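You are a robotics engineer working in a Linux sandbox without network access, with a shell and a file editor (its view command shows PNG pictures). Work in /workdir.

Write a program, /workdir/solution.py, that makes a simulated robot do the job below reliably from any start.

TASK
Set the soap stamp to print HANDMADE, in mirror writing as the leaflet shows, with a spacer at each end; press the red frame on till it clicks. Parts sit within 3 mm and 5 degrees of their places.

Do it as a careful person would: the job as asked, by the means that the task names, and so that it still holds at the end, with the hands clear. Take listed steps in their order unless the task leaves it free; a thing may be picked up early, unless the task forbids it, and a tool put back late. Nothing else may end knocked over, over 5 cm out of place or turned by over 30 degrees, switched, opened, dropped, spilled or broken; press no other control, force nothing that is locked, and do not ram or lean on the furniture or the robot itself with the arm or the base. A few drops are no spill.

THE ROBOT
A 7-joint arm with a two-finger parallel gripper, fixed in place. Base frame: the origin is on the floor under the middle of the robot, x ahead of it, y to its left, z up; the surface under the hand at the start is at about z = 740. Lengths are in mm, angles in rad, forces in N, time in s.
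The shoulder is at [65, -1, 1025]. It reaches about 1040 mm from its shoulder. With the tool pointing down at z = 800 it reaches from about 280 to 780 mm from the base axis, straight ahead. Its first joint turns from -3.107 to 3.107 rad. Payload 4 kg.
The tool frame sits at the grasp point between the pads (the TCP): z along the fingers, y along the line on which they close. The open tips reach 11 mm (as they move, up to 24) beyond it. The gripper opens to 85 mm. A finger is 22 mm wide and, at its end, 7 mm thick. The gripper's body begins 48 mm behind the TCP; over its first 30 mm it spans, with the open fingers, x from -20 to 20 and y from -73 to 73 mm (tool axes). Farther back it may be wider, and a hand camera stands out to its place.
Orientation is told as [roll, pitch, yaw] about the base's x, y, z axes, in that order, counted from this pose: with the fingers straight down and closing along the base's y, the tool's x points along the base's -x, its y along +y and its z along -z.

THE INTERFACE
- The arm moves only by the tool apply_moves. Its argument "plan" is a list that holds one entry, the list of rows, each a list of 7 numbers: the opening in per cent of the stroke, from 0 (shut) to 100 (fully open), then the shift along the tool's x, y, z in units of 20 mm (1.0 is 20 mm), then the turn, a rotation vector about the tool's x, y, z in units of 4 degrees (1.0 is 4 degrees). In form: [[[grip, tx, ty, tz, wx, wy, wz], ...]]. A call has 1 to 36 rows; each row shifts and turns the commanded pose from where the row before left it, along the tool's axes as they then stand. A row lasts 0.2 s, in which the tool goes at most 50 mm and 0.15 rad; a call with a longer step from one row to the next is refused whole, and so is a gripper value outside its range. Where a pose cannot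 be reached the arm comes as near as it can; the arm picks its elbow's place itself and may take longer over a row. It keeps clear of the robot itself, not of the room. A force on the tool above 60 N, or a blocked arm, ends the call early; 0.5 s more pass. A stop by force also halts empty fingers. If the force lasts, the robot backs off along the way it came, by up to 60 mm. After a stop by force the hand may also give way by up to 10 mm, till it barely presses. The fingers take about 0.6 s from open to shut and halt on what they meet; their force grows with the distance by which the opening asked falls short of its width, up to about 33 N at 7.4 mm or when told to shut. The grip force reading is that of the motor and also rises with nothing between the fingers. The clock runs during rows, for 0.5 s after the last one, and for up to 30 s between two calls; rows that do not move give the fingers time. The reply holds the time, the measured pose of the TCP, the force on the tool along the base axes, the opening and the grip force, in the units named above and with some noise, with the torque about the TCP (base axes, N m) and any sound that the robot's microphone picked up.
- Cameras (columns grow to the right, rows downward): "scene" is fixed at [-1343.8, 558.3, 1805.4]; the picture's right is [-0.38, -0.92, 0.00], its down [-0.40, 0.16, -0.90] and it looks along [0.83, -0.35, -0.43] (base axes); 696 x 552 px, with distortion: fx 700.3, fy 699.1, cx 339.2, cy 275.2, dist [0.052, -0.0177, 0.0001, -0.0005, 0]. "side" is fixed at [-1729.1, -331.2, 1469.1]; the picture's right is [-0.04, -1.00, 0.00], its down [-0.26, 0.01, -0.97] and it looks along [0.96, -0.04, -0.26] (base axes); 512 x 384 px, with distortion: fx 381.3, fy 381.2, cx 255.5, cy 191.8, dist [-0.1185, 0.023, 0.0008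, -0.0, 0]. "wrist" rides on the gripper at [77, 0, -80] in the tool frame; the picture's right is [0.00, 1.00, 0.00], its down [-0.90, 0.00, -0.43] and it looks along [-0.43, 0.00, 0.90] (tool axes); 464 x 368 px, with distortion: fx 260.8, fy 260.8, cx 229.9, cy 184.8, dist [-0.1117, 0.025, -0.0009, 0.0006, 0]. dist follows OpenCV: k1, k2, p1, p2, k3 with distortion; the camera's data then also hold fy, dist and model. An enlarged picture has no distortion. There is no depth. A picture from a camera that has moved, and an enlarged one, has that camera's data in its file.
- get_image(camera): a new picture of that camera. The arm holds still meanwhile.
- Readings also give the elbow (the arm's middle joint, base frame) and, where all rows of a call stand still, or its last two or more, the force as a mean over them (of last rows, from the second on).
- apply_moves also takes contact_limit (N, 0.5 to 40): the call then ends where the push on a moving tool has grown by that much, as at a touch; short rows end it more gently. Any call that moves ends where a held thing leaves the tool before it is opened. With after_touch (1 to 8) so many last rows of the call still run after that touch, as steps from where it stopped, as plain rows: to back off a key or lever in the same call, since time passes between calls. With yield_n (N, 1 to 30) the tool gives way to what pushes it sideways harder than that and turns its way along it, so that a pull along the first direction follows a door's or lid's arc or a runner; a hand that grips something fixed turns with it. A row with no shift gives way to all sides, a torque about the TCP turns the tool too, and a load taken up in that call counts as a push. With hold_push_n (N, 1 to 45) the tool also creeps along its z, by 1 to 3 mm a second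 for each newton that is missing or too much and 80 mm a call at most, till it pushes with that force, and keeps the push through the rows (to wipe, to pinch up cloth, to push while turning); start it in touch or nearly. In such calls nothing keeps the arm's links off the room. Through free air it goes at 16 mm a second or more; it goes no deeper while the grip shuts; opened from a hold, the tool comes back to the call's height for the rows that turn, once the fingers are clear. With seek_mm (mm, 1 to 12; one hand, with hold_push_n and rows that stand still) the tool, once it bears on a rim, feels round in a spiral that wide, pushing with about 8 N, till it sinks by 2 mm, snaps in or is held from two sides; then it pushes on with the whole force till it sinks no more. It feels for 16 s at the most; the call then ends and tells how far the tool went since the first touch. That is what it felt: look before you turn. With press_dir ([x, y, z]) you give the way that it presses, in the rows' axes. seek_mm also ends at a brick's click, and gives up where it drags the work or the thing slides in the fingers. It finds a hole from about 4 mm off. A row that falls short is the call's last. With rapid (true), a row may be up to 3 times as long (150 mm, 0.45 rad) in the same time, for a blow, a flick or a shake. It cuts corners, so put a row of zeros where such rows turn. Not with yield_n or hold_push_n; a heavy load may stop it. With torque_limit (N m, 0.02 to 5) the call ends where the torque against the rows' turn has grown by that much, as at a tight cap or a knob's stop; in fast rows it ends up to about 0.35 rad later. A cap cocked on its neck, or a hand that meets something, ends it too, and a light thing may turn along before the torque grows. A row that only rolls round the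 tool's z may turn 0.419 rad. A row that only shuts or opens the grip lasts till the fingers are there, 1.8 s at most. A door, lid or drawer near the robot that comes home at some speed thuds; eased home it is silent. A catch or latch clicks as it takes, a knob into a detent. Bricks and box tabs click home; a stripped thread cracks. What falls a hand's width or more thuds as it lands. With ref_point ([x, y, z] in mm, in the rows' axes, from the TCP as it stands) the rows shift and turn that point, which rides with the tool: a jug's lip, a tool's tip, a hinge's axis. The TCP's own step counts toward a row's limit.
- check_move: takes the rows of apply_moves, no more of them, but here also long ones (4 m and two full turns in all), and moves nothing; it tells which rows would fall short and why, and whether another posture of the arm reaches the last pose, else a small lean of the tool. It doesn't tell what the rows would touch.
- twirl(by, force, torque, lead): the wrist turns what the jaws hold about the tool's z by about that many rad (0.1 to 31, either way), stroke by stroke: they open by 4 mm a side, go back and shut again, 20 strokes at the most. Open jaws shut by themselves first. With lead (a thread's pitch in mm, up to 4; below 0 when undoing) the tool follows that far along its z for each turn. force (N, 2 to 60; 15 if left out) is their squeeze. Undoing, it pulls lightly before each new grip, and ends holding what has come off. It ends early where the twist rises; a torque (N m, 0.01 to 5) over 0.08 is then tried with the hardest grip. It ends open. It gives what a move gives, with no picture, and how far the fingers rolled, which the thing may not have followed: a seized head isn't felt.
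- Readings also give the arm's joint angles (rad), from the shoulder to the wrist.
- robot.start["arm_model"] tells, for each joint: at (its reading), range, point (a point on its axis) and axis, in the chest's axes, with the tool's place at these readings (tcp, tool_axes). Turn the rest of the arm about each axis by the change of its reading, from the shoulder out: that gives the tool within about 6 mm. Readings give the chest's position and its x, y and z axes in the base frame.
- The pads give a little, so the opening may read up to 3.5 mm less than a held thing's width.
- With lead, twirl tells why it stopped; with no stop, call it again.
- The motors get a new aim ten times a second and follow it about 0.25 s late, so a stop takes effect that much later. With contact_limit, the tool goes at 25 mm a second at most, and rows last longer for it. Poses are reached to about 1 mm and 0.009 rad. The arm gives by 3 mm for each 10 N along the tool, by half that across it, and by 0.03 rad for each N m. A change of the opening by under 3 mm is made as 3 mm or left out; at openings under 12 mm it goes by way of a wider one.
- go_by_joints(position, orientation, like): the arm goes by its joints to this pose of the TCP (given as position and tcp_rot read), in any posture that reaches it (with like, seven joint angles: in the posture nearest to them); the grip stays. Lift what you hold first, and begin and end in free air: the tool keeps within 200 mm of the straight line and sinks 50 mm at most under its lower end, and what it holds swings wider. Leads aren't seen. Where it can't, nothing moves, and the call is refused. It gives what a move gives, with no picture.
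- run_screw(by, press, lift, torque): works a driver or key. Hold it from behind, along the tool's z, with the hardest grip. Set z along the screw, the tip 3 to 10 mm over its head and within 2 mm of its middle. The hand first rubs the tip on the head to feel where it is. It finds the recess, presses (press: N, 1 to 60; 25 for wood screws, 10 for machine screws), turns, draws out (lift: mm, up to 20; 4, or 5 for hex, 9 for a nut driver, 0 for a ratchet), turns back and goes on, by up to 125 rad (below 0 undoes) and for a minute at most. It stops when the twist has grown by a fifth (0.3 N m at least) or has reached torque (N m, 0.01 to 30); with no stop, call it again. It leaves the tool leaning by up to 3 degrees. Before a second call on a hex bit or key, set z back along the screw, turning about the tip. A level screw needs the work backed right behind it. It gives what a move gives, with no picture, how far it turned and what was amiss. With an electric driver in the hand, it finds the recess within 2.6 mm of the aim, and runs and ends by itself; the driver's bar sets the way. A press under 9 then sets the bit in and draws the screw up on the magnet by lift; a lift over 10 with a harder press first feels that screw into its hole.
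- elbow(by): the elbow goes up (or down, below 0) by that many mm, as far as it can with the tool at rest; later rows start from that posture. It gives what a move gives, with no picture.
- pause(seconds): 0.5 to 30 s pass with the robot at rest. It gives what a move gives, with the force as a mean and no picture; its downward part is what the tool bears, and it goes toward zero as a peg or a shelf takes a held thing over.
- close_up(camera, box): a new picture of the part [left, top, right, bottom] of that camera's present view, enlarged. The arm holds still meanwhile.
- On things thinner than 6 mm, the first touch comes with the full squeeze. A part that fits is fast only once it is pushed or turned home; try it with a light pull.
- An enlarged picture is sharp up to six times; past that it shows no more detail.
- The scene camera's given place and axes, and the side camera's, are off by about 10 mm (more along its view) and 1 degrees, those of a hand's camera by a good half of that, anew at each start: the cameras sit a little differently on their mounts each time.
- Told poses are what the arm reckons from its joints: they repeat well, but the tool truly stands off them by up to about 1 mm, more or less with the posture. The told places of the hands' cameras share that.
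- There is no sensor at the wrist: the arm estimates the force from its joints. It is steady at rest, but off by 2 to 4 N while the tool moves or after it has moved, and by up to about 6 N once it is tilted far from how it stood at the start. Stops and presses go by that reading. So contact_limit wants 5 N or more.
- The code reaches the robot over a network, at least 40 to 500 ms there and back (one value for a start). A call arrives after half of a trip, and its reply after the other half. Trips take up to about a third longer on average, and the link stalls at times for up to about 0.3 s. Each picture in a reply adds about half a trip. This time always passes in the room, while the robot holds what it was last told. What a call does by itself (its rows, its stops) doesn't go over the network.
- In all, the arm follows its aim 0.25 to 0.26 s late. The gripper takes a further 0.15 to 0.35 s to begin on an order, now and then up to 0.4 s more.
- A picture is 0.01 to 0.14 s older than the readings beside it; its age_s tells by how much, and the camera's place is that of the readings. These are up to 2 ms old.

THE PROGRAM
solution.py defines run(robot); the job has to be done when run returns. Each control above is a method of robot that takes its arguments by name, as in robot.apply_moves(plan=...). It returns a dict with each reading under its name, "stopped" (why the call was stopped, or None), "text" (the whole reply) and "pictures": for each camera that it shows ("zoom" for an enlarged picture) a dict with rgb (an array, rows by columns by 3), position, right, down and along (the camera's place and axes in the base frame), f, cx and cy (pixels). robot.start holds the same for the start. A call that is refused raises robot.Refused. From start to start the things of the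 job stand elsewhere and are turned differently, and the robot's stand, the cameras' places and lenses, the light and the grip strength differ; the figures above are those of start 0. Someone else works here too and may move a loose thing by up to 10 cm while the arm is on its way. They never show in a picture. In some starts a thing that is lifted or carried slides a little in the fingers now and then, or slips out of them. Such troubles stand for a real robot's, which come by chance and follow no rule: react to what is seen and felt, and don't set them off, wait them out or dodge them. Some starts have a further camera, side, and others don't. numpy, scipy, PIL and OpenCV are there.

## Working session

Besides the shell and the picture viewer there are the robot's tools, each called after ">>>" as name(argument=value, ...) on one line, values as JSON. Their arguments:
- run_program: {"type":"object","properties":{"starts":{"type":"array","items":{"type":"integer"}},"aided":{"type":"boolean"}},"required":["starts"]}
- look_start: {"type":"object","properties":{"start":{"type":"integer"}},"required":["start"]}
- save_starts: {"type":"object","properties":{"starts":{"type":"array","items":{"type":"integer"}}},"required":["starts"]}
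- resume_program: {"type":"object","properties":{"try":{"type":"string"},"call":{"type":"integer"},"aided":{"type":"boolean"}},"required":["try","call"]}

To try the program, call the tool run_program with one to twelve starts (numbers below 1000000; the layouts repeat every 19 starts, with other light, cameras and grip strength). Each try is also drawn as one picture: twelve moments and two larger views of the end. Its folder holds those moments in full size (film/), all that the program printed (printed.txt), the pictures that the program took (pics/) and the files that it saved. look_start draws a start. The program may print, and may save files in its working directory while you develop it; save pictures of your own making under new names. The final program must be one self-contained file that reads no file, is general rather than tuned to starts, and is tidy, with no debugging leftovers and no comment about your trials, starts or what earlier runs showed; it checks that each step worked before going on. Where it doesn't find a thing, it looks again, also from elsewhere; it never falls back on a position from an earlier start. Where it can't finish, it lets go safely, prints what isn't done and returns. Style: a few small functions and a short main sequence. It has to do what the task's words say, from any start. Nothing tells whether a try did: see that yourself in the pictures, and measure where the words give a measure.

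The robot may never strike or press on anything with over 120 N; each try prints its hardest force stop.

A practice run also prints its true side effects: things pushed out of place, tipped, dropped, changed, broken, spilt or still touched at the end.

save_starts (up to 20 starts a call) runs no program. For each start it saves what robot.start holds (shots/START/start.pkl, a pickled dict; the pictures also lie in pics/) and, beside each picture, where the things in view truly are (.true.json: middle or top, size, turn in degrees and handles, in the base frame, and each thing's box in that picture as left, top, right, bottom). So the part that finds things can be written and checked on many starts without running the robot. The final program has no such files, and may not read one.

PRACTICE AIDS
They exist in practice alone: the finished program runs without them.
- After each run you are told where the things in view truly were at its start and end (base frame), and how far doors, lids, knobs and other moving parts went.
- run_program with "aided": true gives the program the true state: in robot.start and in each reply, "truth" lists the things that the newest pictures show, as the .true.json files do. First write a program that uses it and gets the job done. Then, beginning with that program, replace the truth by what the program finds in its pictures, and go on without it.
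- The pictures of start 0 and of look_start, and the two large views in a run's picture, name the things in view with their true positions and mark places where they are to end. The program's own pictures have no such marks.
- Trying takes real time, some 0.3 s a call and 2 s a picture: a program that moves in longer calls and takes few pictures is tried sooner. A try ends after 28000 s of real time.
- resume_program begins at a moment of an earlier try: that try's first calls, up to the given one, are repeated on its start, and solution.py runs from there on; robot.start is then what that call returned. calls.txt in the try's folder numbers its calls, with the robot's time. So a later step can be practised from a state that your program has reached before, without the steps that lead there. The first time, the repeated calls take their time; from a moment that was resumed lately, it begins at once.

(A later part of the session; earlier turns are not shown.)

>>> run_program(starts=[5,6,7,8,9,10,11,13], aided=true)

```text
start 5: the program ran to its end; ended at 431 s after 293 calls; force stops 0; side effects: none; picture: runs/009_start5/film.png
truly, at the start (base frame, mm): steel stamp block middle [540.0, 348.0, 755.0], turned -34.0 degrees; letter e block middle [701.0, 143.0, 756.0], turned -48.0 degrees; letter d block middle [661.0, 106.0, 756.0], turned -48.0 degrees; letter a block middle [717.0, 44.0, 756.0], turned -48.0 degrees; letter m block middle [644.0, 205.0, 756.0], turned -48.0 degrees; letter d block middle [757.0, 81.0, 756.0], turned -48.0 degrees; letter n block middle [604.0, 168.0, 756.0], turned -48.0 degrees; letter a block middle [729.0, 112.0, 756.0], turned -48.0 degrees; letter h block middle [689.0, 75.0, 756.0], turned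 -48.0 degrees; blank spacer middle [308.0, 465.0, 755.0], turned -24.0 degrees; blank spacer middle [362.0, 441.0, 755.0], turned -24.0 degrees; red keeper frame middle [357.0, 503.0, 749.0], turned -24.0 degrees; letter t block middle [632.0, 137.0, 756.0], turned -48.0 degrees; type tray middle [681.0, 124.0, 745.0], turned -48.0 degrees; letter l block middle [672.0, 174.0, 756.0], turned -48.0 degrees
truly, at the end (base frame, mm): steel stamp block middle [541.0, 348.0, 755.0], turned -34.0 degrees; letter e block middle [505.0, 372.0, 766.0], turned -34.0 degrees; letter d block middle [515.0, 366.0, 766.0], turned -34.0 degrees; letter a block middle [564.0, 332.0, 766.0], turned -34.0 degrees; letter m block middle [535.0, 352.0, 766.0], turned -34.0 degrees; letter d block middle [544.0, 346.0, 766.0], turned -34.0 degrees; letter n block middle [554.0, 339.0, 766.0], turned -34.0 degrees; letter a block middle [525.0, 359.0, 766.0], turned -34.0 degrees; letter h block middle [574.0, 325.0, 766.0], turned -34.0 degrees; blank spacer middle [584.0, 319.0, 765.0], turned -34.0 degrees; blank spacer middle [495.0, 379.0, 765.0], turned -34.0 degrees; red keeper frame middle [540.0, 349.0, 770.0], turned -34.0 degrees; leaflet middle [730.0, 515.0, 873.0], turned -43.0 degrees; letter l block middle [672.0, 174.0, 756.0], turned -48.0 degrees; letter t block middle [632.0, 137.0, 756.0], turned -48.0 degrees; frame tray middle [347.0, 480.0, 745.0], turned -24.0 degrees

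start 6: the program ran to its end; ended at 454 s after 334 calls; force stops 0; side effects: none; picture: runs/009_start6/film.png
truly, at the start (base frame, mm): steel stamp block middle [438.0, 405.0, 755.0], turned 64.0 degrees; letter e block middle [589.0, 256.0, 756.0], turned -37.0 degrees; letter d block middle [556.0, 213.0, 756.0], turned -37.0 degrees; letter a block middle [623.0, 162.0, 756.0], turned -37.0 degrees; letter m block middle [522.0, 307.0, 756.0], turned -37.0 degrees; letter d block middle [656.0, 205.0, 756.0], turned -37.0 degrees; letter n block middle [490.0, 264.0, 756.0], turned -37.0 degrees; letter a block middle [623.0, 230.0, 756.0], turned -37.0 degrees; letter h block middle [590.0, 187.0, 756.0], turned -37.0 degrees; blank spacer middle [196.0, 551.0, 755.0], turned -62.0 degrees; blank spacer middle [224.0, 498.0, 755.0], turned -62.0 degrees; red keeper frame middle [258.0, 551.0, 749.0], turned -62.0 degrees; frame tray middle [236.0, 539.0, 745.0], turned -62.0 degrees
truly, at the end (base frame, mm): steel stamp block middle [438.0, 405.0, 755.0], turned 64.0 degrees; letter e block middle [457.0, 443.0, 766.0], turned -116.0 degrees; letter d block middle [452.0, 432.0, 766.0], turned -116.0 degrees; letter a block middle [426.0, 379.0, 766.0], turned -116.0 degrees; letter m block middle [442.0, 411.0, 766.0], turned -116.0 degrees; letter d block middle [437.0, 400.0, 766.0], turned -116.0 degrees; letter n block middle [431.0, 390.0, 766.0], turned -116.0 degrees; letter a block middle [447.0, 422.0, 766.0], turned -116.0 degrees; letter h block middle [421.0, 368.0, 766.0], turned -116.0 degrees; blank spacer middle [416.0, 357.0, 765.0], turned -115.0 degrees; blank spacer middle [462.0, 454.0, 765.0], turned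 -116.0 degrees; red keeper frame middle [438.0, 405.0, 769.0], turned -116.0 degrees; letter l block middle [561.0, 281.0, 756.0], turned -38.0 degrees; letter t block middle [523.0, 238.0, 756.0], turned -37.0 degrees; type tray middle [573.0, 234.0, 745.0], turned -37.0 degrees; leaflet middle [585.0, 634.0, 873.0], turned -57.0 degrees

start 7: the program ran to its end; ended at 412 s after 265 calls; force stops 0; side effects: none; picture: runs/009_start7/film.png
truly, at the start (base frame, mm): steel stamp block middle [468.0, 321.0, 755.0], turned 38.0 degrees; letter e block middle [658.0, 174.0, 756.0], turned -53.0 degrees; letter d block middle [615.0, 141.0, 756.0], turned -53.0 degrees; letter a block middle [666.0, 75.0, 756.0], turned -53.0 degrees; letter m block middle [607.0, 241.0, 756.0], turned -53.0 degrees; letter d block middle [709.0, 108.0, 756.0], turned -53.0 degrees; letter n block middle [564.0, 208.0, 756.0], turned -53.0 degrees; letter a block middle [684.0, 141.0, 756.0], turned -53.0 degrees; letter h block middle [641.0, 108.0, 756.0], turned -53.0 degrees; blank spacer middle [303.0, 484.0, 755.0], turned -36.0 degrees; blank spacer middle [351.0, 448.0, 755.0], turned -36.0 degrees; red keeper frame middle [359.0, 511.0, 749.0], turned -36.0 degrees; frame tray middle [345.0, 490.0, 745.0], turned -36.0 degrees
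truly, at the end (base frame, mm): steel stamp block middle [468.0, 320.0, 755.0], turned 38.0 degrees; letter e block middle [501.0, 347.0, 766.0], turned -142.0 degrees; letter d block middle [492.0, 339.0, 766.0], turned -142.0 degrees; letter a block middle [446.0, 303.0, 766.0], turned -141.0 degrees; letter m block middle [474.0, 325.0, 766.0], turned -142.0 degrees; letter d block middle [464.0, 318.0, 766.0], turned -142.0 degrees; letter n block middle [455.0, 310.0, 766.0], turned -142.0 degrees; letter a block middle [483.0, 333.0, 766.0], turned -142.0 degrees; letter h block middle [436.0, 295.0, 766.0], turned -141.0 degrees; blank spacer middle [511.0, 354.0, 765.0], turned -142.0 degrees; blank spacer middle [426.0, 287.0, 765.0], turned -141.0 degrees; red keeper frame middle [468.0, 320.0, 769.0], turned -141.0 degrees; letter t block middle [590.0, 175.0, 756.0], turned -53.0 degrees; letter l block middle [633.0, 208.0, 756.0], turned -53.0 degrees; frame tray middle [345.0, 490.0, 745.0], turned -36.0 degrees; type tray middle [637.0, 158.0, 745.0], turned -53.0 degrees

start 8: the program ran to its end; ended at 420 s after 257 calls; force stops 0; side effects: none; picture: runs/009_start8/film.png
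truly, at the start (base frame, mm): steel stamp block middle [455.0, 543.0, 755.0], turned -166.0 degrees; letter e block middle [623.0, 343.0, 756.0], turned -51.0 degrees; letter d block middle [581.0, 308.0, 756.0], turned -51.0 degrees; letter a block middle [634.0, 243.0, 756.0], turned -51.0 degrees; letter m block middle [570.0, 408.0, 756.0], turned -51.0 degrees; letter d block middle [676.0, 278.0, 756.0], turned -51.0 degrees; letter n block middle [528.0, 374.0, 756.0], turned -51.0 degrees; letter a block middle [649.0, 310.0, 756.0], turned -51.0 degrees; letter h block middle [607.0, 276.0, 756.0], turned -51.0 degrees; blank spacer middle [248.0, 663.0, 755.0], turned -30.0 degrees; blank spacer middle [300.0, 632.0, 755.0], turned -30.0 degrees; red keeper frame middle [302.0, 695.0, 749.0], turned -30.0 degrees; frame tray middle [289.0, 673.0, 745.0], turned -30.0 degrees; letter t block middle [554.0, 341.0, 756.0], turned -51.0 degrees
truly, at the end (base frame, mm): steel stamp block middle [455.0, 543.0, 755.0], turned -166.0 degrees; letter e block middle [413.0, 533.0, 766.0], turned 14.0 degrees; letter d block middle [425.0, 536.0, 766.0], turned 14.0 degrees; letter a block middle [482.0, 550.0, 766.0], turned 14.0 degrees; letter m block middle [448.0, 541.0, 766.0], turned 14.0 degrees; letter d block middle [459.0, 544.0, 766.0], turned 14.0 degrees; letter n block middle [471.0, 547.0, 766.0], turned 14.0 degrees; letter a block middle [437.0, 538.0, 766.0], turned 14.0 degrees; letter h block middle [494.0, 553.0, 766.0], turned 14.0 degrees; blank spacer middle [505.0, 556.0, 765.0], turned 14.0 degrees; blank spacer middle [402.0, 529.0, 765.0], turned 14.0 degrees; red keeper frame middle [455.0, 543.0, 769.0], turned 14.0 degrees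; letter l block middle [596.0, 375.0, 756.0], turned -51.0 degrees; frame tray middle [289.0, 673.0, 745.0], turned -30.0 degrees; letter t block middle [554.0, 341.0, 756.0], turned -51.0 degrees; leaflet middle [630.0, 743.0, 873.0], turned -48.0 degrees

start 9: the program ran to its end; ended at 178 s after 138 calls; force stops 0; side effects: type letter0 is still touched; picture: runs/009_start9/film.png
truly, at the start (base frame, mm): steel stamp block middle [456.0, 363.0, 755.0], turned 77.0 degrees; letter e block middle [665.0, 177.0, 756.0], turned -45.0 degrees; letter d block middle [626.0, 139.0, 756.0], turned -45.0 degrees; letter a block middle [686.0, 79.0, 756.0], turned -45.0 degrees; letter m block middle [605.0, 236.0, 756.0], turned -45.0 degrees; letter d block middle [724.0, 117.0, 756.0], turned -45.0 degrees; letter n block middle [567.0, 198.0, 756.0], turned -45.0 degrees; letter a block middle [694.0, 147.0, 756.0], turned -45.0 degrees; letter h block middle [656.0, 109.0, 756.0], turned -45.0 degrees; blank spacer middle [279.0, 522.0, 755.0], turned -33.0 degrees; blank spacer middle [330.0, 490.0, 755.0], turned -33.0 degrees; red keeper frame middle [334.0, 552.0, 749.0], turned -33.0 degrees; letter t block middle [597.0, 168.0, 756.0], turned -45.0 degrees; type tray middle [645.0, 158.0, 745.0], turned -45.0 degrees; letter l block middle [635.0, 206.0, 756.0], turned -45.0 degrees; wing nut middle [856.0, 78.0, 758.0], turned -135.0 degrees
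truly, at the end (base frame, mm): steel stamp block middle [456.0, 363.0, 755.0], turned 77.0 degrees; letter e block middle [464.0, 405.0, 859.0], turned -103.0 degrees; letter d block middle [626.0, 139.0, 756.0], turned -45.0 degrees; letter a block middle [686.0, 79.0, 756.0], turned -45.0 degrees; letter m block middle [605.0, 236.0, 756.0], turned -45.0 degrees; letter d block middle [724.0, 117.0, 756.0], turned -45.0 degrees; letter n block middle [567.0, 198.0, 756.0], turned -45.0 degrees; letter a block middle [694.0, 147.0, 756.0], turned -45.0 degrees; letter h block middle [656.0, 109.0, 756.0], turned -45.0 degrees; blank spacer middle [279.0, 522.0, 755.0], turned -33.0 degrees; blank spacer middle [466.0, 403.0, 760.0], turned 3.0 degrees; red keeper frame middle [334.0, 552.0, 749.0], turned -33.0 degrees; frame tray middle [321.0, 531.0, 745.0], turned -33.0 degrees; leaflet middle [717.0, 522.0, 873.0], turned -61.0 degrees; letter l block middle [635.0, 206.0, 756.0], turned -45.0 degrees; letter t block middle [597.0, 168.0, 756.0], turned -45.0 degrees
Not done: the E does not go into the slot

start 10: the program ran to its end; ended at 127 s after 85 calls; force stops 0; side effects: none; picture: runs/009_start10/film.png
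truly, at the start (base frame, mm): steel stamp block middle [443.0, 397.0, 755.0], turned -123.0 degrees; letter e block middle [618.0, 207.0, 756.0], turned -50.0 degrees; letter d block middle [577.0, 172.0, 756.0], turned -50.0 degrees; letter a block middle [631.0, 108.0, 756.0], turned -50.0 degrees; letter m block middle [564.0, 271.0, 756.0], turned -50.0 degrees; letter d block middle [672.0, 142.0, 756.0], turned -50.0 degrees; letter n block middle [523.0, 236.0, 756.0], turned -50.0 degrees; letter a block middle [645.0, 175.0, 756.0], turned -50.0 degrees; letter h block middle [604.0, 140.0, 756.0], turned -50.0 degrees; blank spacer middle [261.0, 515.0, 755.0], turned -47.0 degrees; blank spacer middle [302.0, 471.0, 755.0], turned -47.0 degrees; red keeper frame middle [321.0, 531.0, 749.0], turned -47.0 degrees; letter t block middle [550.0, 204.0, 756.0], turned -50.0 degrees; letter l block middle [591.0, 239.0, 756.0], turned -50.0 degrees; type tray middle [597.0, 189.0, 745.0], turned -50.0 degrees; frame tray middle [303.0, 514.0, 745.0], turned -47.0 degrees
truly, at the end (base frame, mm): steel stamp block middle [443.0, 397.0, 755.0], turned -123.0 degrees; letter e block middle [618.0, 207.0, 756.0], turned -50.0 degrees; letter d block middle [577.0, 172.0, 756.0], turned -50.0 degrees; letter a block middle [631.0, 108.0, 756.0], turned -50.0 degrees; letter m block middle [564.0, 271.0, 756.0], turned -50.0 degrees; letter d block middle [672.0, 142.0, 756.0], turned -50.0 degrees; letter n block middle [523.0, 236.0, 756.0], turned -50.0 degrees; letter a block middle [645.0, 175.0, 756.0], turned -50.0 degrees; letter h block middle [604.0, 140.0, 756.0], turned -50.0 degrees; blank spacer middle [261.0, 515.0, 755.0], turned -47.0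 degrees; blank spacer middle [302.0, 471.0, 755.0], turned -47.0 degrees; red keeper frame middle [321.0, 531.0, 749.0], turned -47.0 degrees; letter l block middle [591.0, 239.0, 756.0], turned -50.0 degrees; letter t block middle [550.0, 204.0, 756.0], turned -50.0 degrees; leaflet middle [616.0, 604.0, 873.0], turned -43.0 degrees; type tray middle [597.0, 189.0, 745.0], turned -50.0 degrees
Not done: the stamp could not be measured

start 11: the program ran to its end; ended at 237 s after 181 calls; force stops 0; side effects: type letter2 is still touched; picture: runs/009_start11/film.png
truly, at the start (base frame, mm): steel stamp block middle [530.0, 426.0, 755.0], turned -35.0 degrees; letter e block middle [698.0, 281.0, 756.0], turned -44.0 degrees; letter d block middle [660.0, 242.0, 756.0], turned -44.0 degrees; letter a block middle [721.0, 184.0, 756.0], turned -44.0 degrees; letter m block middle [637.0, 340.0, 756.0], turned -44.0 degrees; letter d block middle [758.0, 223.0, 756.0], turned -44.0 degrees; letter n block middle [600.0, 301.0, 756.0], turned -44.0 degrees; letter a block middle [728.0, 252.0, 756.0], turned -44.0 degrees; letter h block middle [690.0, 213.0, 756.0], turned -44.0 degrees; blank spacer middle [304.0, 551.0, 755.0], turned -8.0 degrees; blank spacer middle [363.0, 542.0, 755.0], turned -8.0 degrees; red keeper frame middle [341.0, 601.0, 749.0], turned -8.0 degrees
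truly, at the end (base frame, mm): steel stamp block middle [530.0, 426.0, 755.0], turned -35.0 degrees; letter e block middle [495.0, 450.0, 766.0], turned -34.0 degrees; letter d block middle [505.0, 443.0, 766.0], turned -35.0 degrees; letter a block middle [516.0, 435.0, 859.0], turned -35.0 degrees; letter m block middle [637.0, 340.0, 756.0], turned -44.0 degrees; letter d block middle [758.0, 223.0, 756.0], turned -44.0 degrees; letter n block middle [600.0, 301.0, 756.0], turned -44.0 degrees; letter a block middle [523.0, 434.0, 766.0], turned -125.0 degrees; letter h block middle [690.0, 213.0, 756.0], turned -44.0 degrees; blank spacer middle [304.0, 551.0, 755.0], turned -8.0 degrees; blank spacer middle [485.0, 457.0, 765.0], turned -35.0 degrees; red keeper frame middle [341.0, 601.0, 749.0], turned -8.0 degrees; letter l block middle [667.0, 310.0, 756.0], turned -44.0 degrees; letter t block middle [630.0, 272.0, 756.0], turned -44.0 degrees; type tray middle [679.0, 262.0, 745.0], turned -44.0 degrees; frame tray middle [338.0, 576.0, 745.0], turned -8.0 degrees
Not done: the A does not go into the slot

start 13: the program ran to its end; ended at 363 s after 258 calls; force stops 0; side effects: none; picture: runs/009_start13/film.png
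truly, at the start (base frame, mm): steel stamp block middle [517.0, 452.0, 755.0], turned 95.0 degrees; letter e block middle [695.0, 278.0, 756.0], turned -52.0 degrees; letter d block middle [652.0, 245.0, 756.0], turned -52.0 degrees; letter a block middle [703.0, 179.0, 756.0], turned -52.0 degrees; letter m block middle [643.0, 345.0, 756.0], turned -52.0 degrees; letter d block middle [746.0, 212.0, 756.0], turned -52.0 degrees; letter n block middle [601.0, 312.0, 756.0], turned -52.0 degrees; letter a block middle [720.0, 245.0, 756.0], turned -52.0 degrees; letter h block middle [678.0, 212.0, 756.0], turned -52.0 degrees; blank spacer middle [324.0, 583.0, 755.0], turned -44.0 degrees; blank spacer middle [368.0, 541.0, 755.0], turned -44.0 degrees; red keeper frame middle [384.0, 602.0, 749.0], turned -44.0 degrees; letter t block middle [626.0, 278.0, 756.0], turned -52.0 degrees; type tray middle [673.0, 262.0, 745.0], turned -52.0 degrees; letter l block middle [669.0, 311.0, 756.0], turned -52.0 degrees
truly, at the end (base frame, mm): steel stamp block middle [518.0, 452.0, 755.0], turned 95.0 degrees; letter e block middle [514.0, 495.0, 766.0], turned -85.0 degrees; letter d block middle [515.0, 483.0, 766.0], turned -85.0 degrees; letter a block middle [520.0, 424.0, 766.0], turned -85.0 degrees; letter m block middle [517.0, 460.0, 766.0], turned -85.0 degrees; letter d block middle [518.0, 448.0, 766.0], turned -85.0 degrees; letter n block middle [519.0, 436.0, 766.0], turned -85.0 degrees; letter a block middle [516.0, 471.0, 766.0], turned -85.0 degrees; letter h block middle [521.0, 412.0, 766.0], turned -85.0 degrees; blank spacer middle [522.0, 399.0, 765.0], turned -85.0 degrees; blank spacer middle [513.0, 507.0, 765.0], turned -85.0 degrees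; red keeper frame middle [518.0, 452.0, 769.0], turned -85.0 degrees; letter t block middle [626.0, 278.0, 756.0], turned -52.0 degrees; letter l block middle [669.0, 311.0, 756.0], turned -52.0 degrees; frame tray middle [367.0, 584.0, 745.0], turned -44.0 degrees; type tray middle [673.0, 262.0, 745.0], turned -52.0 degrees
```

```bash
cd /workdir && ls && ls runs && cat src/a_geom.py src/b_shapes.py src/c_view.py
```

```text
__pycache__
build.sh
lib0.py
m1.py
m2.py
m3.py
m4.py
meas.py
mont.py
mounts.pkl
o1.py
o2.py
o3.py
o4.py
off.py
ov.py
pics
res.py
runs
shots
sm.sh
solution.py
src
start0
t1.py
v
x.py
x1.npy
002_start1
003_start1
004_start1
005_start0
005_start10
005_start11
005_start12
005_start2
005_start3
005_start4
005_start5
005_start6
005_start7
005_start8
005_start9
006_start1
007_start0
007_start2
007_start3
007_start4
008_start2
009_start10
009_start11
009_start13
009_start5
009_start6
009_start7
009_start8
009_start9
"""Sets the soap stamp to print HANDMADE and locks the type with the red frame.

Poses are 4x4 matrices in mm and degrees.  A part's origin is the middle of its
underside (the stamp's: of its top), x runs along the row of type and y is a letter's up.
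"""
import itertools

import cv2
import numpy as np
from scipy.optimize import least_squares
from scipy.spatial.transform import Rotation


# ---------------------------------------------------------------- geometry

def shift(x=0.0, y=0.0, z=0.0):
    pose = np.eye(4)
    pose[:3, 3] = x, y, z
    return pose


def turn(x=0.0, y=0.0, z=0.0):
    pose = np.eye(4)
    pose[:3, :3] = Rotation.from_rotvec([x, y, z], degrees=True).as_matrix()
    return pose


def nudge(six):
    return shift(*six[:3]) @ turn(*six[3:])


def carry(pose, points):
    return np.asarray(points) @ pose[:3, :3].T + pose[:3, 3]


def six_of(pose):
    return np.r_[pose[:3, 3], Rotation.from_matrix(pose[:3, :3]).as_rotvec(degrees=True)]


def yaw_of(pose):
    return np.degrees(np.arctan2(pose[1, 0] - pose[0, 1], pose[0, 0] + pose[1, 1]))


def wrap(angle):
    return (angle + 180) % 360 - 180


def apart(a, b):
    return np.linalg.norm(a[:2, 3] - b[:2, 3])


def span(reach, step):
    return np.arange(-reach, reach + step / 2, step)


inv = np.linalg.inv
FLIP = turn(y=180)  # from a part's axes to those of a tool pointing down on it


# ---------------------------------------------------------------- the parts

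def box(length, width, bottom, top):
    return np.array([[-length / 2, -width / 2, bottom], [length / 2, width / 2, top]])


def rectangle(length, width, z):
    return np.array([[-1, -1, 0], [1, -1, 0], [1, 1, 0], [-1, 1, 0]]) * [length / 2, width / 2, 0] + [0, 0, z]


def loop(corners):
    return list(zip(corners, np.roll(corners, -1, axis=0)))


def box_edges(limits):
    low, high = (rectangle(*2 * limits[1, :2], z) for z in limits[:, 2])
    return loop(low) + loop(high) + list(zip(low, high))


def hidden(points, eye, boxes):
    """Which points one of the boxes screens from the eye."""
    inner = np.reshape(boxes, (-1, 2, 3)) + [[0.05], [-0.05]]
    t = (inner - points[:, None, None]) / (eye - points + 1e-9)[:, None, None]
    enters, leaves = t.min(2).max(2), t.max(2).min(2)
    return ((enters < leaves) & (leaves > 0)).any(1)


class Shape:
    """A part's edges as points with tangents, its solid boxes, and the colours its edges show in."""

    def __init__(self, edges, step, boxes=(), colours=np.eye(3)):
        points, tangents = [], []
        for a, b in edges:
            length = np.linalg.norm(b - a)
            count = int(round(length / step))
            points += [a + (b - a) * (i + 0.5) / count for i in range(count)]
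            tangents += [(b - a) / length] * count
        self.points, self.tangents = np.array(points), np.array(tangents)
        self.boxes, self.colours = boxes, np.float32(colours)


GLYPH_TOP = 24
GLYPH_STROKES = {  # centre lines in half widths and half heights, as read in print
    "H": [[(-1, -1), (-1, 1)], [(1, -1), (1, 1)], [(-1, 0), (1, 0)]],
    "A": [[(-1, -1), (0, 1), (1, -1)], [(-0.6, -0.3), (0.6, -0.3)]],
    "N": [[(-1, -1), (-1, 1), (1, -1), (1, 1)]],
    "D": [[(-1, -1), (-1, 1), (0.3, 1), (1, 0.5), (1, -0.5), (0.3, -1), (-1, -1)]],
    "M": [[(-1, -1), (-1, 1), (0, -0.38), (1, 1), (1, -1)]],
    "E": [[(1, -1), (-1, -1), (-1, 1), (1, 1)], [(-1, 0), (0.33, 0)]],
    "T": [[(-1, 1), (1, 1)], [(0, 1), (0, -1)]],
    "L": [[(-1, 1), (-1, -1), (1, -1)]],
}


def glyph_picture(letter, yaw, size, scale):
    """The mirrored letter from above, white on black, x along the columns and y along the rows."""
    picture = np.zeros((size, size), np.uint8)
    for stroke in GLYPH_STROKES[letter]:
        line = np.multiply(stroke, (-3.8, 5.25)) @ turn(z=yaw)[:2, :2].T * scale + (size - 1) / 2
        cv2.polylines(picture, [np.int32(np.round(line * 16))], False, 255, round(1.9 * scale), shift=4)
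    return picture


def glyph_edges(letter):
    contours, _ = cv2.findContours(glyph_picture(letter, 0, 801, 40), cv2.RETR_LIST, cv2.CHAIN_APPROX_NONE)
    outlines = [(cv2.approxPolyDP(c, 2, True)[:, 0] - 400) / 40 for c in contours]
    return [edge for o in outlines for edge in loop(np.c_[o, np.full(len(o), GLYPH_TOP)])]


BODY = [box(11.8, 19.8, 0, 9.5), box(11.8, 15, 9.5, 21.5)]
BODY_EDGES = box_edges(BODY[0]) + box_edges(BODY[1])
SHAPES = {letter: Shape(BODY_EDGES + glyph_edges(letter), 1.2, BODY) for letter in GLYPH_STROKES}
SHAPES["spacer"] = Shape(BODY_EDGES, 1.2, BODY)
FACES = {name: Shape(loop(rectangle(11.8, 15, 21.5)) + (glyph_edges(name) if name != "spacer" else []), 0.8) for name in SHAPES}
STAMP_EDGES = loop(rectangle(160, 52, 0))
SHAPES["stamp"] = Shape(STAMP_EDGES + 2 * STAMP_EDGES[1::2], 4, colours=[[1, -1, 0]])  # the ends count threefold
SHAPES["frame"] = Shape(box_edges(box(156, 40, 0, 9.6)) + loop(rectangle(122, 17, 9.6)), 4, [box(156, 40, 0, 9.6)])


# ---------------------------------------------------------------- pictures

NOMINAL_MOUNT = shift(77, 0, -80) @ turn(y=-25.474) @ turn(z=90)  # the hand camera in the tool's axes


def finger_boxes(width):
    """What the gripper screens from the camera at this opening, in the tool's axes."""
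    tip = 24.6 - max(0, width - 25) ** 2 / 270
    parts = [(11, 0, 7.5, tip - 1), (11, 4, 17, tip - 12), (12, 10, 30, tip - 38), (19, 6, 65, tip - 60)]
    return [[[-x, y0, -70], [x, y1, z]] for x, near, far, z in parts
            for y0, y1 in ((width / 2 + near, width / 2 + far), (-width / 2 - far, -width / 2 - near))]


class View:
    """An undistorted picture from the hand camera, with the tool's pose at that moment."""

    def __init__(self, picture, tool, width, mount):
        self.log = np.log(cv2.GaussianBlur(np.float32(picture["rgb"]), (0, 0), 0.8) + 8)
        self.f, self.centre = picture["f"], np.array([picture["cx"], picture["cy"]]) - 0.5
        self.tool, self.fingers, self.mount = tool, finger_boxes(width), mount

    @property
    def eye(self):
        return (self.tool @ self.mount)[:3, 3]

    def project(self, points):
        local = carry(inv(self.tool @ self.mount), points)
        return local[..., :2] / np.maximum(local[..., 2:], 1) * self.f + self.centre

    def scale(self, point):
        """Pixels to the mm at this point."""
        return self.f / carry(inv(self.tool @ self.mount), point)[2]

    def shows(self, points):
        pixels = self.project(points)
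        inside = ((pixels > 2) & (pixels < np.array(self.log.shape[1::-1]) - 3)).all(1)
        return inside & ~hidden(carry(inv(self.tool), points), self.mount[:3, 3], self.fingers)

    def outline(self, shape, pose):
        """The shape's visible edge points, with their pixels and the edges' normals in the picture."""
        eye = carry(inv(pose), self.eye)
        keep = self.shows(carry(pose, shape.points)) & ~hidden(shape.points, eye, shape.boxes)
        points = shape.points[keep]
        pixels = self.project(carry(pose, points))
        along = self.project(carry(pose, points + 0.1 * shape.tangents[keep])) - pixels
        return points, pixels, along[:, ::-1] * (1, -1) / (np.linalg.norm(along, axis=1)[:, None] + 1e-9)

    def plan(self, centre, reach, scale):
        """The picture redrawn from above on the level of centre, and where that is valid."""
        x, y = np.meshgrid(span(reach, 1 / scale), span(reach, 1 / scale))
        points = centre + np.dstack([x, y, 0 * x])
        return sample(self.log, self.project(points)), self.shows(points.reshape(-1, 3)).reshape(x.shape)

    def edge_field(self, colours, blur):
        """Edge strength, saturating at 1, as a vector at twice the angle of the edge's normal."""
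        image = cv2.GaussianBlur(self.log, (0, 0), blur) @ colours.T
        down, right = np.gradient(image * blur, axis=(0, 1))
        energy = (right ** 2 + down ** 2).sum(2) + 0.02 ** 2
        return np.dstack([(right ** 2 - down ** 2).sum(2) / energy, (2 * right * down).sum(2) / energy])


def sample(image, pixels, border=cv2.BORDER_REPLICATE):
    return np.atleast_3d(cv2.remap(image, np.float32(pixels), None, cv2.INTER_LINEAR, borderMode=border))


def search(view, shape, poses, offsets=((0, 0, 0),), blur=0.15):
    """The pose, shifted by one of the offsets, whose edges agree best with the picture, and that score."""
    field = np.float32(view.edge_field(shape.colours, max(0.8, blur * view.scale(poses[0][:3, 3]))))
    offsets, best = np.asarray(offsets), (poses[0], -1.0)
    for pose in poses:
        points, _, normals = view.outline(shape, pose)
        if len(points) < 15:
            continue
        seen = sample(field, view.project(carry(pose, points) + offsets[:, None]), cv2.BORDER_CONSTANT)
        wanted = np.c_[normals[:, 0] ** 2 - normals[:, 1] ** 2, 2 * normals.prod(1)]
        scores = seen.reshape(len(offsets), -1) @ wanted.ravel() / len(points)
        if scores.max() > best[1]:
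            best = shift(*offsets[scores.argmax()]) @ pose, scores.max()
    return best


def trace(view, shape, pose, reach):
    """Visible points of the shape, the strongest edge within reach of each, and the edges' normals per mm."""
    points, pixels, normals = view.outline(shape, pose)
    if not len(points):
        return points, pixels, normals
    scale = view.scale(pose[:3, 3])
    steps = span(np.ceil(reach * scale + 1), 0.5)
    lines = pixels[:, None] + normals[:, None] * steps[:, None]
    sideways = normals[:, None, ::-1] * (1, -1)
    profiles = sum(sample(view.log, lines + k * sideways) for k in (-2, 0, 2)) @ shape.colours.T
    slope = np.linalg.norm(np.gradient(profiles, axis=1), axis=2)
    peak = np.clip(slope.argmax(1), 1, len(steps) - 2)
    before, top, after = (slope[np.arange(len(peak)), peak + k] for k in (-1, 0, 1))
    found = (top > before) & (top > after)
    offset = steps[peak] + 0.25 * (before - after) / np.minimum(before - 2 * top + after, -1e-9)
    return points[found], (pixels + normals * offset[:, None])[found], normals[found] / scale


def refine(views, shape, pose, slack, reaches=(0.6, 0.3), mount_slack=(0,) * 6):
    """Fits the pose to the edges in the views; slack says how freely each of its six values may change.

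    With mount_slack the camera's mount is fitted too.  Returns the pose and the median misfit in mm.
    """
    slack, mount = np.r_[slack, mount_slack], views[0].mount
    values = np.zeros(12)

    def misfits(free):
        values[slack > 0] = free
        for view in views:
            view.mount = mount @ nudge(values[6:])
        fitted = pose @ nudge(values[:6])
        gaps = [((view.project(carry(fitted, points)) - pixels) * normals).sum(1)
                for view, (points, pixels, normals) in zip(views, traces)]
        return np.concatenate(gaps + [0.2 * free / slack[slack > 0]])

    for reach in reaches:
        traces = [trace(view, shape, pose @ nudge(values[:6]), reach) for view in views]
        free = least_squares(misfits, values[slack > 0], loss="cauchy", f_scale=reach / 3).x
        gaps = misfits(free)
    return pose @ nudge(values[:6]), np.median(abs(gaps))
```

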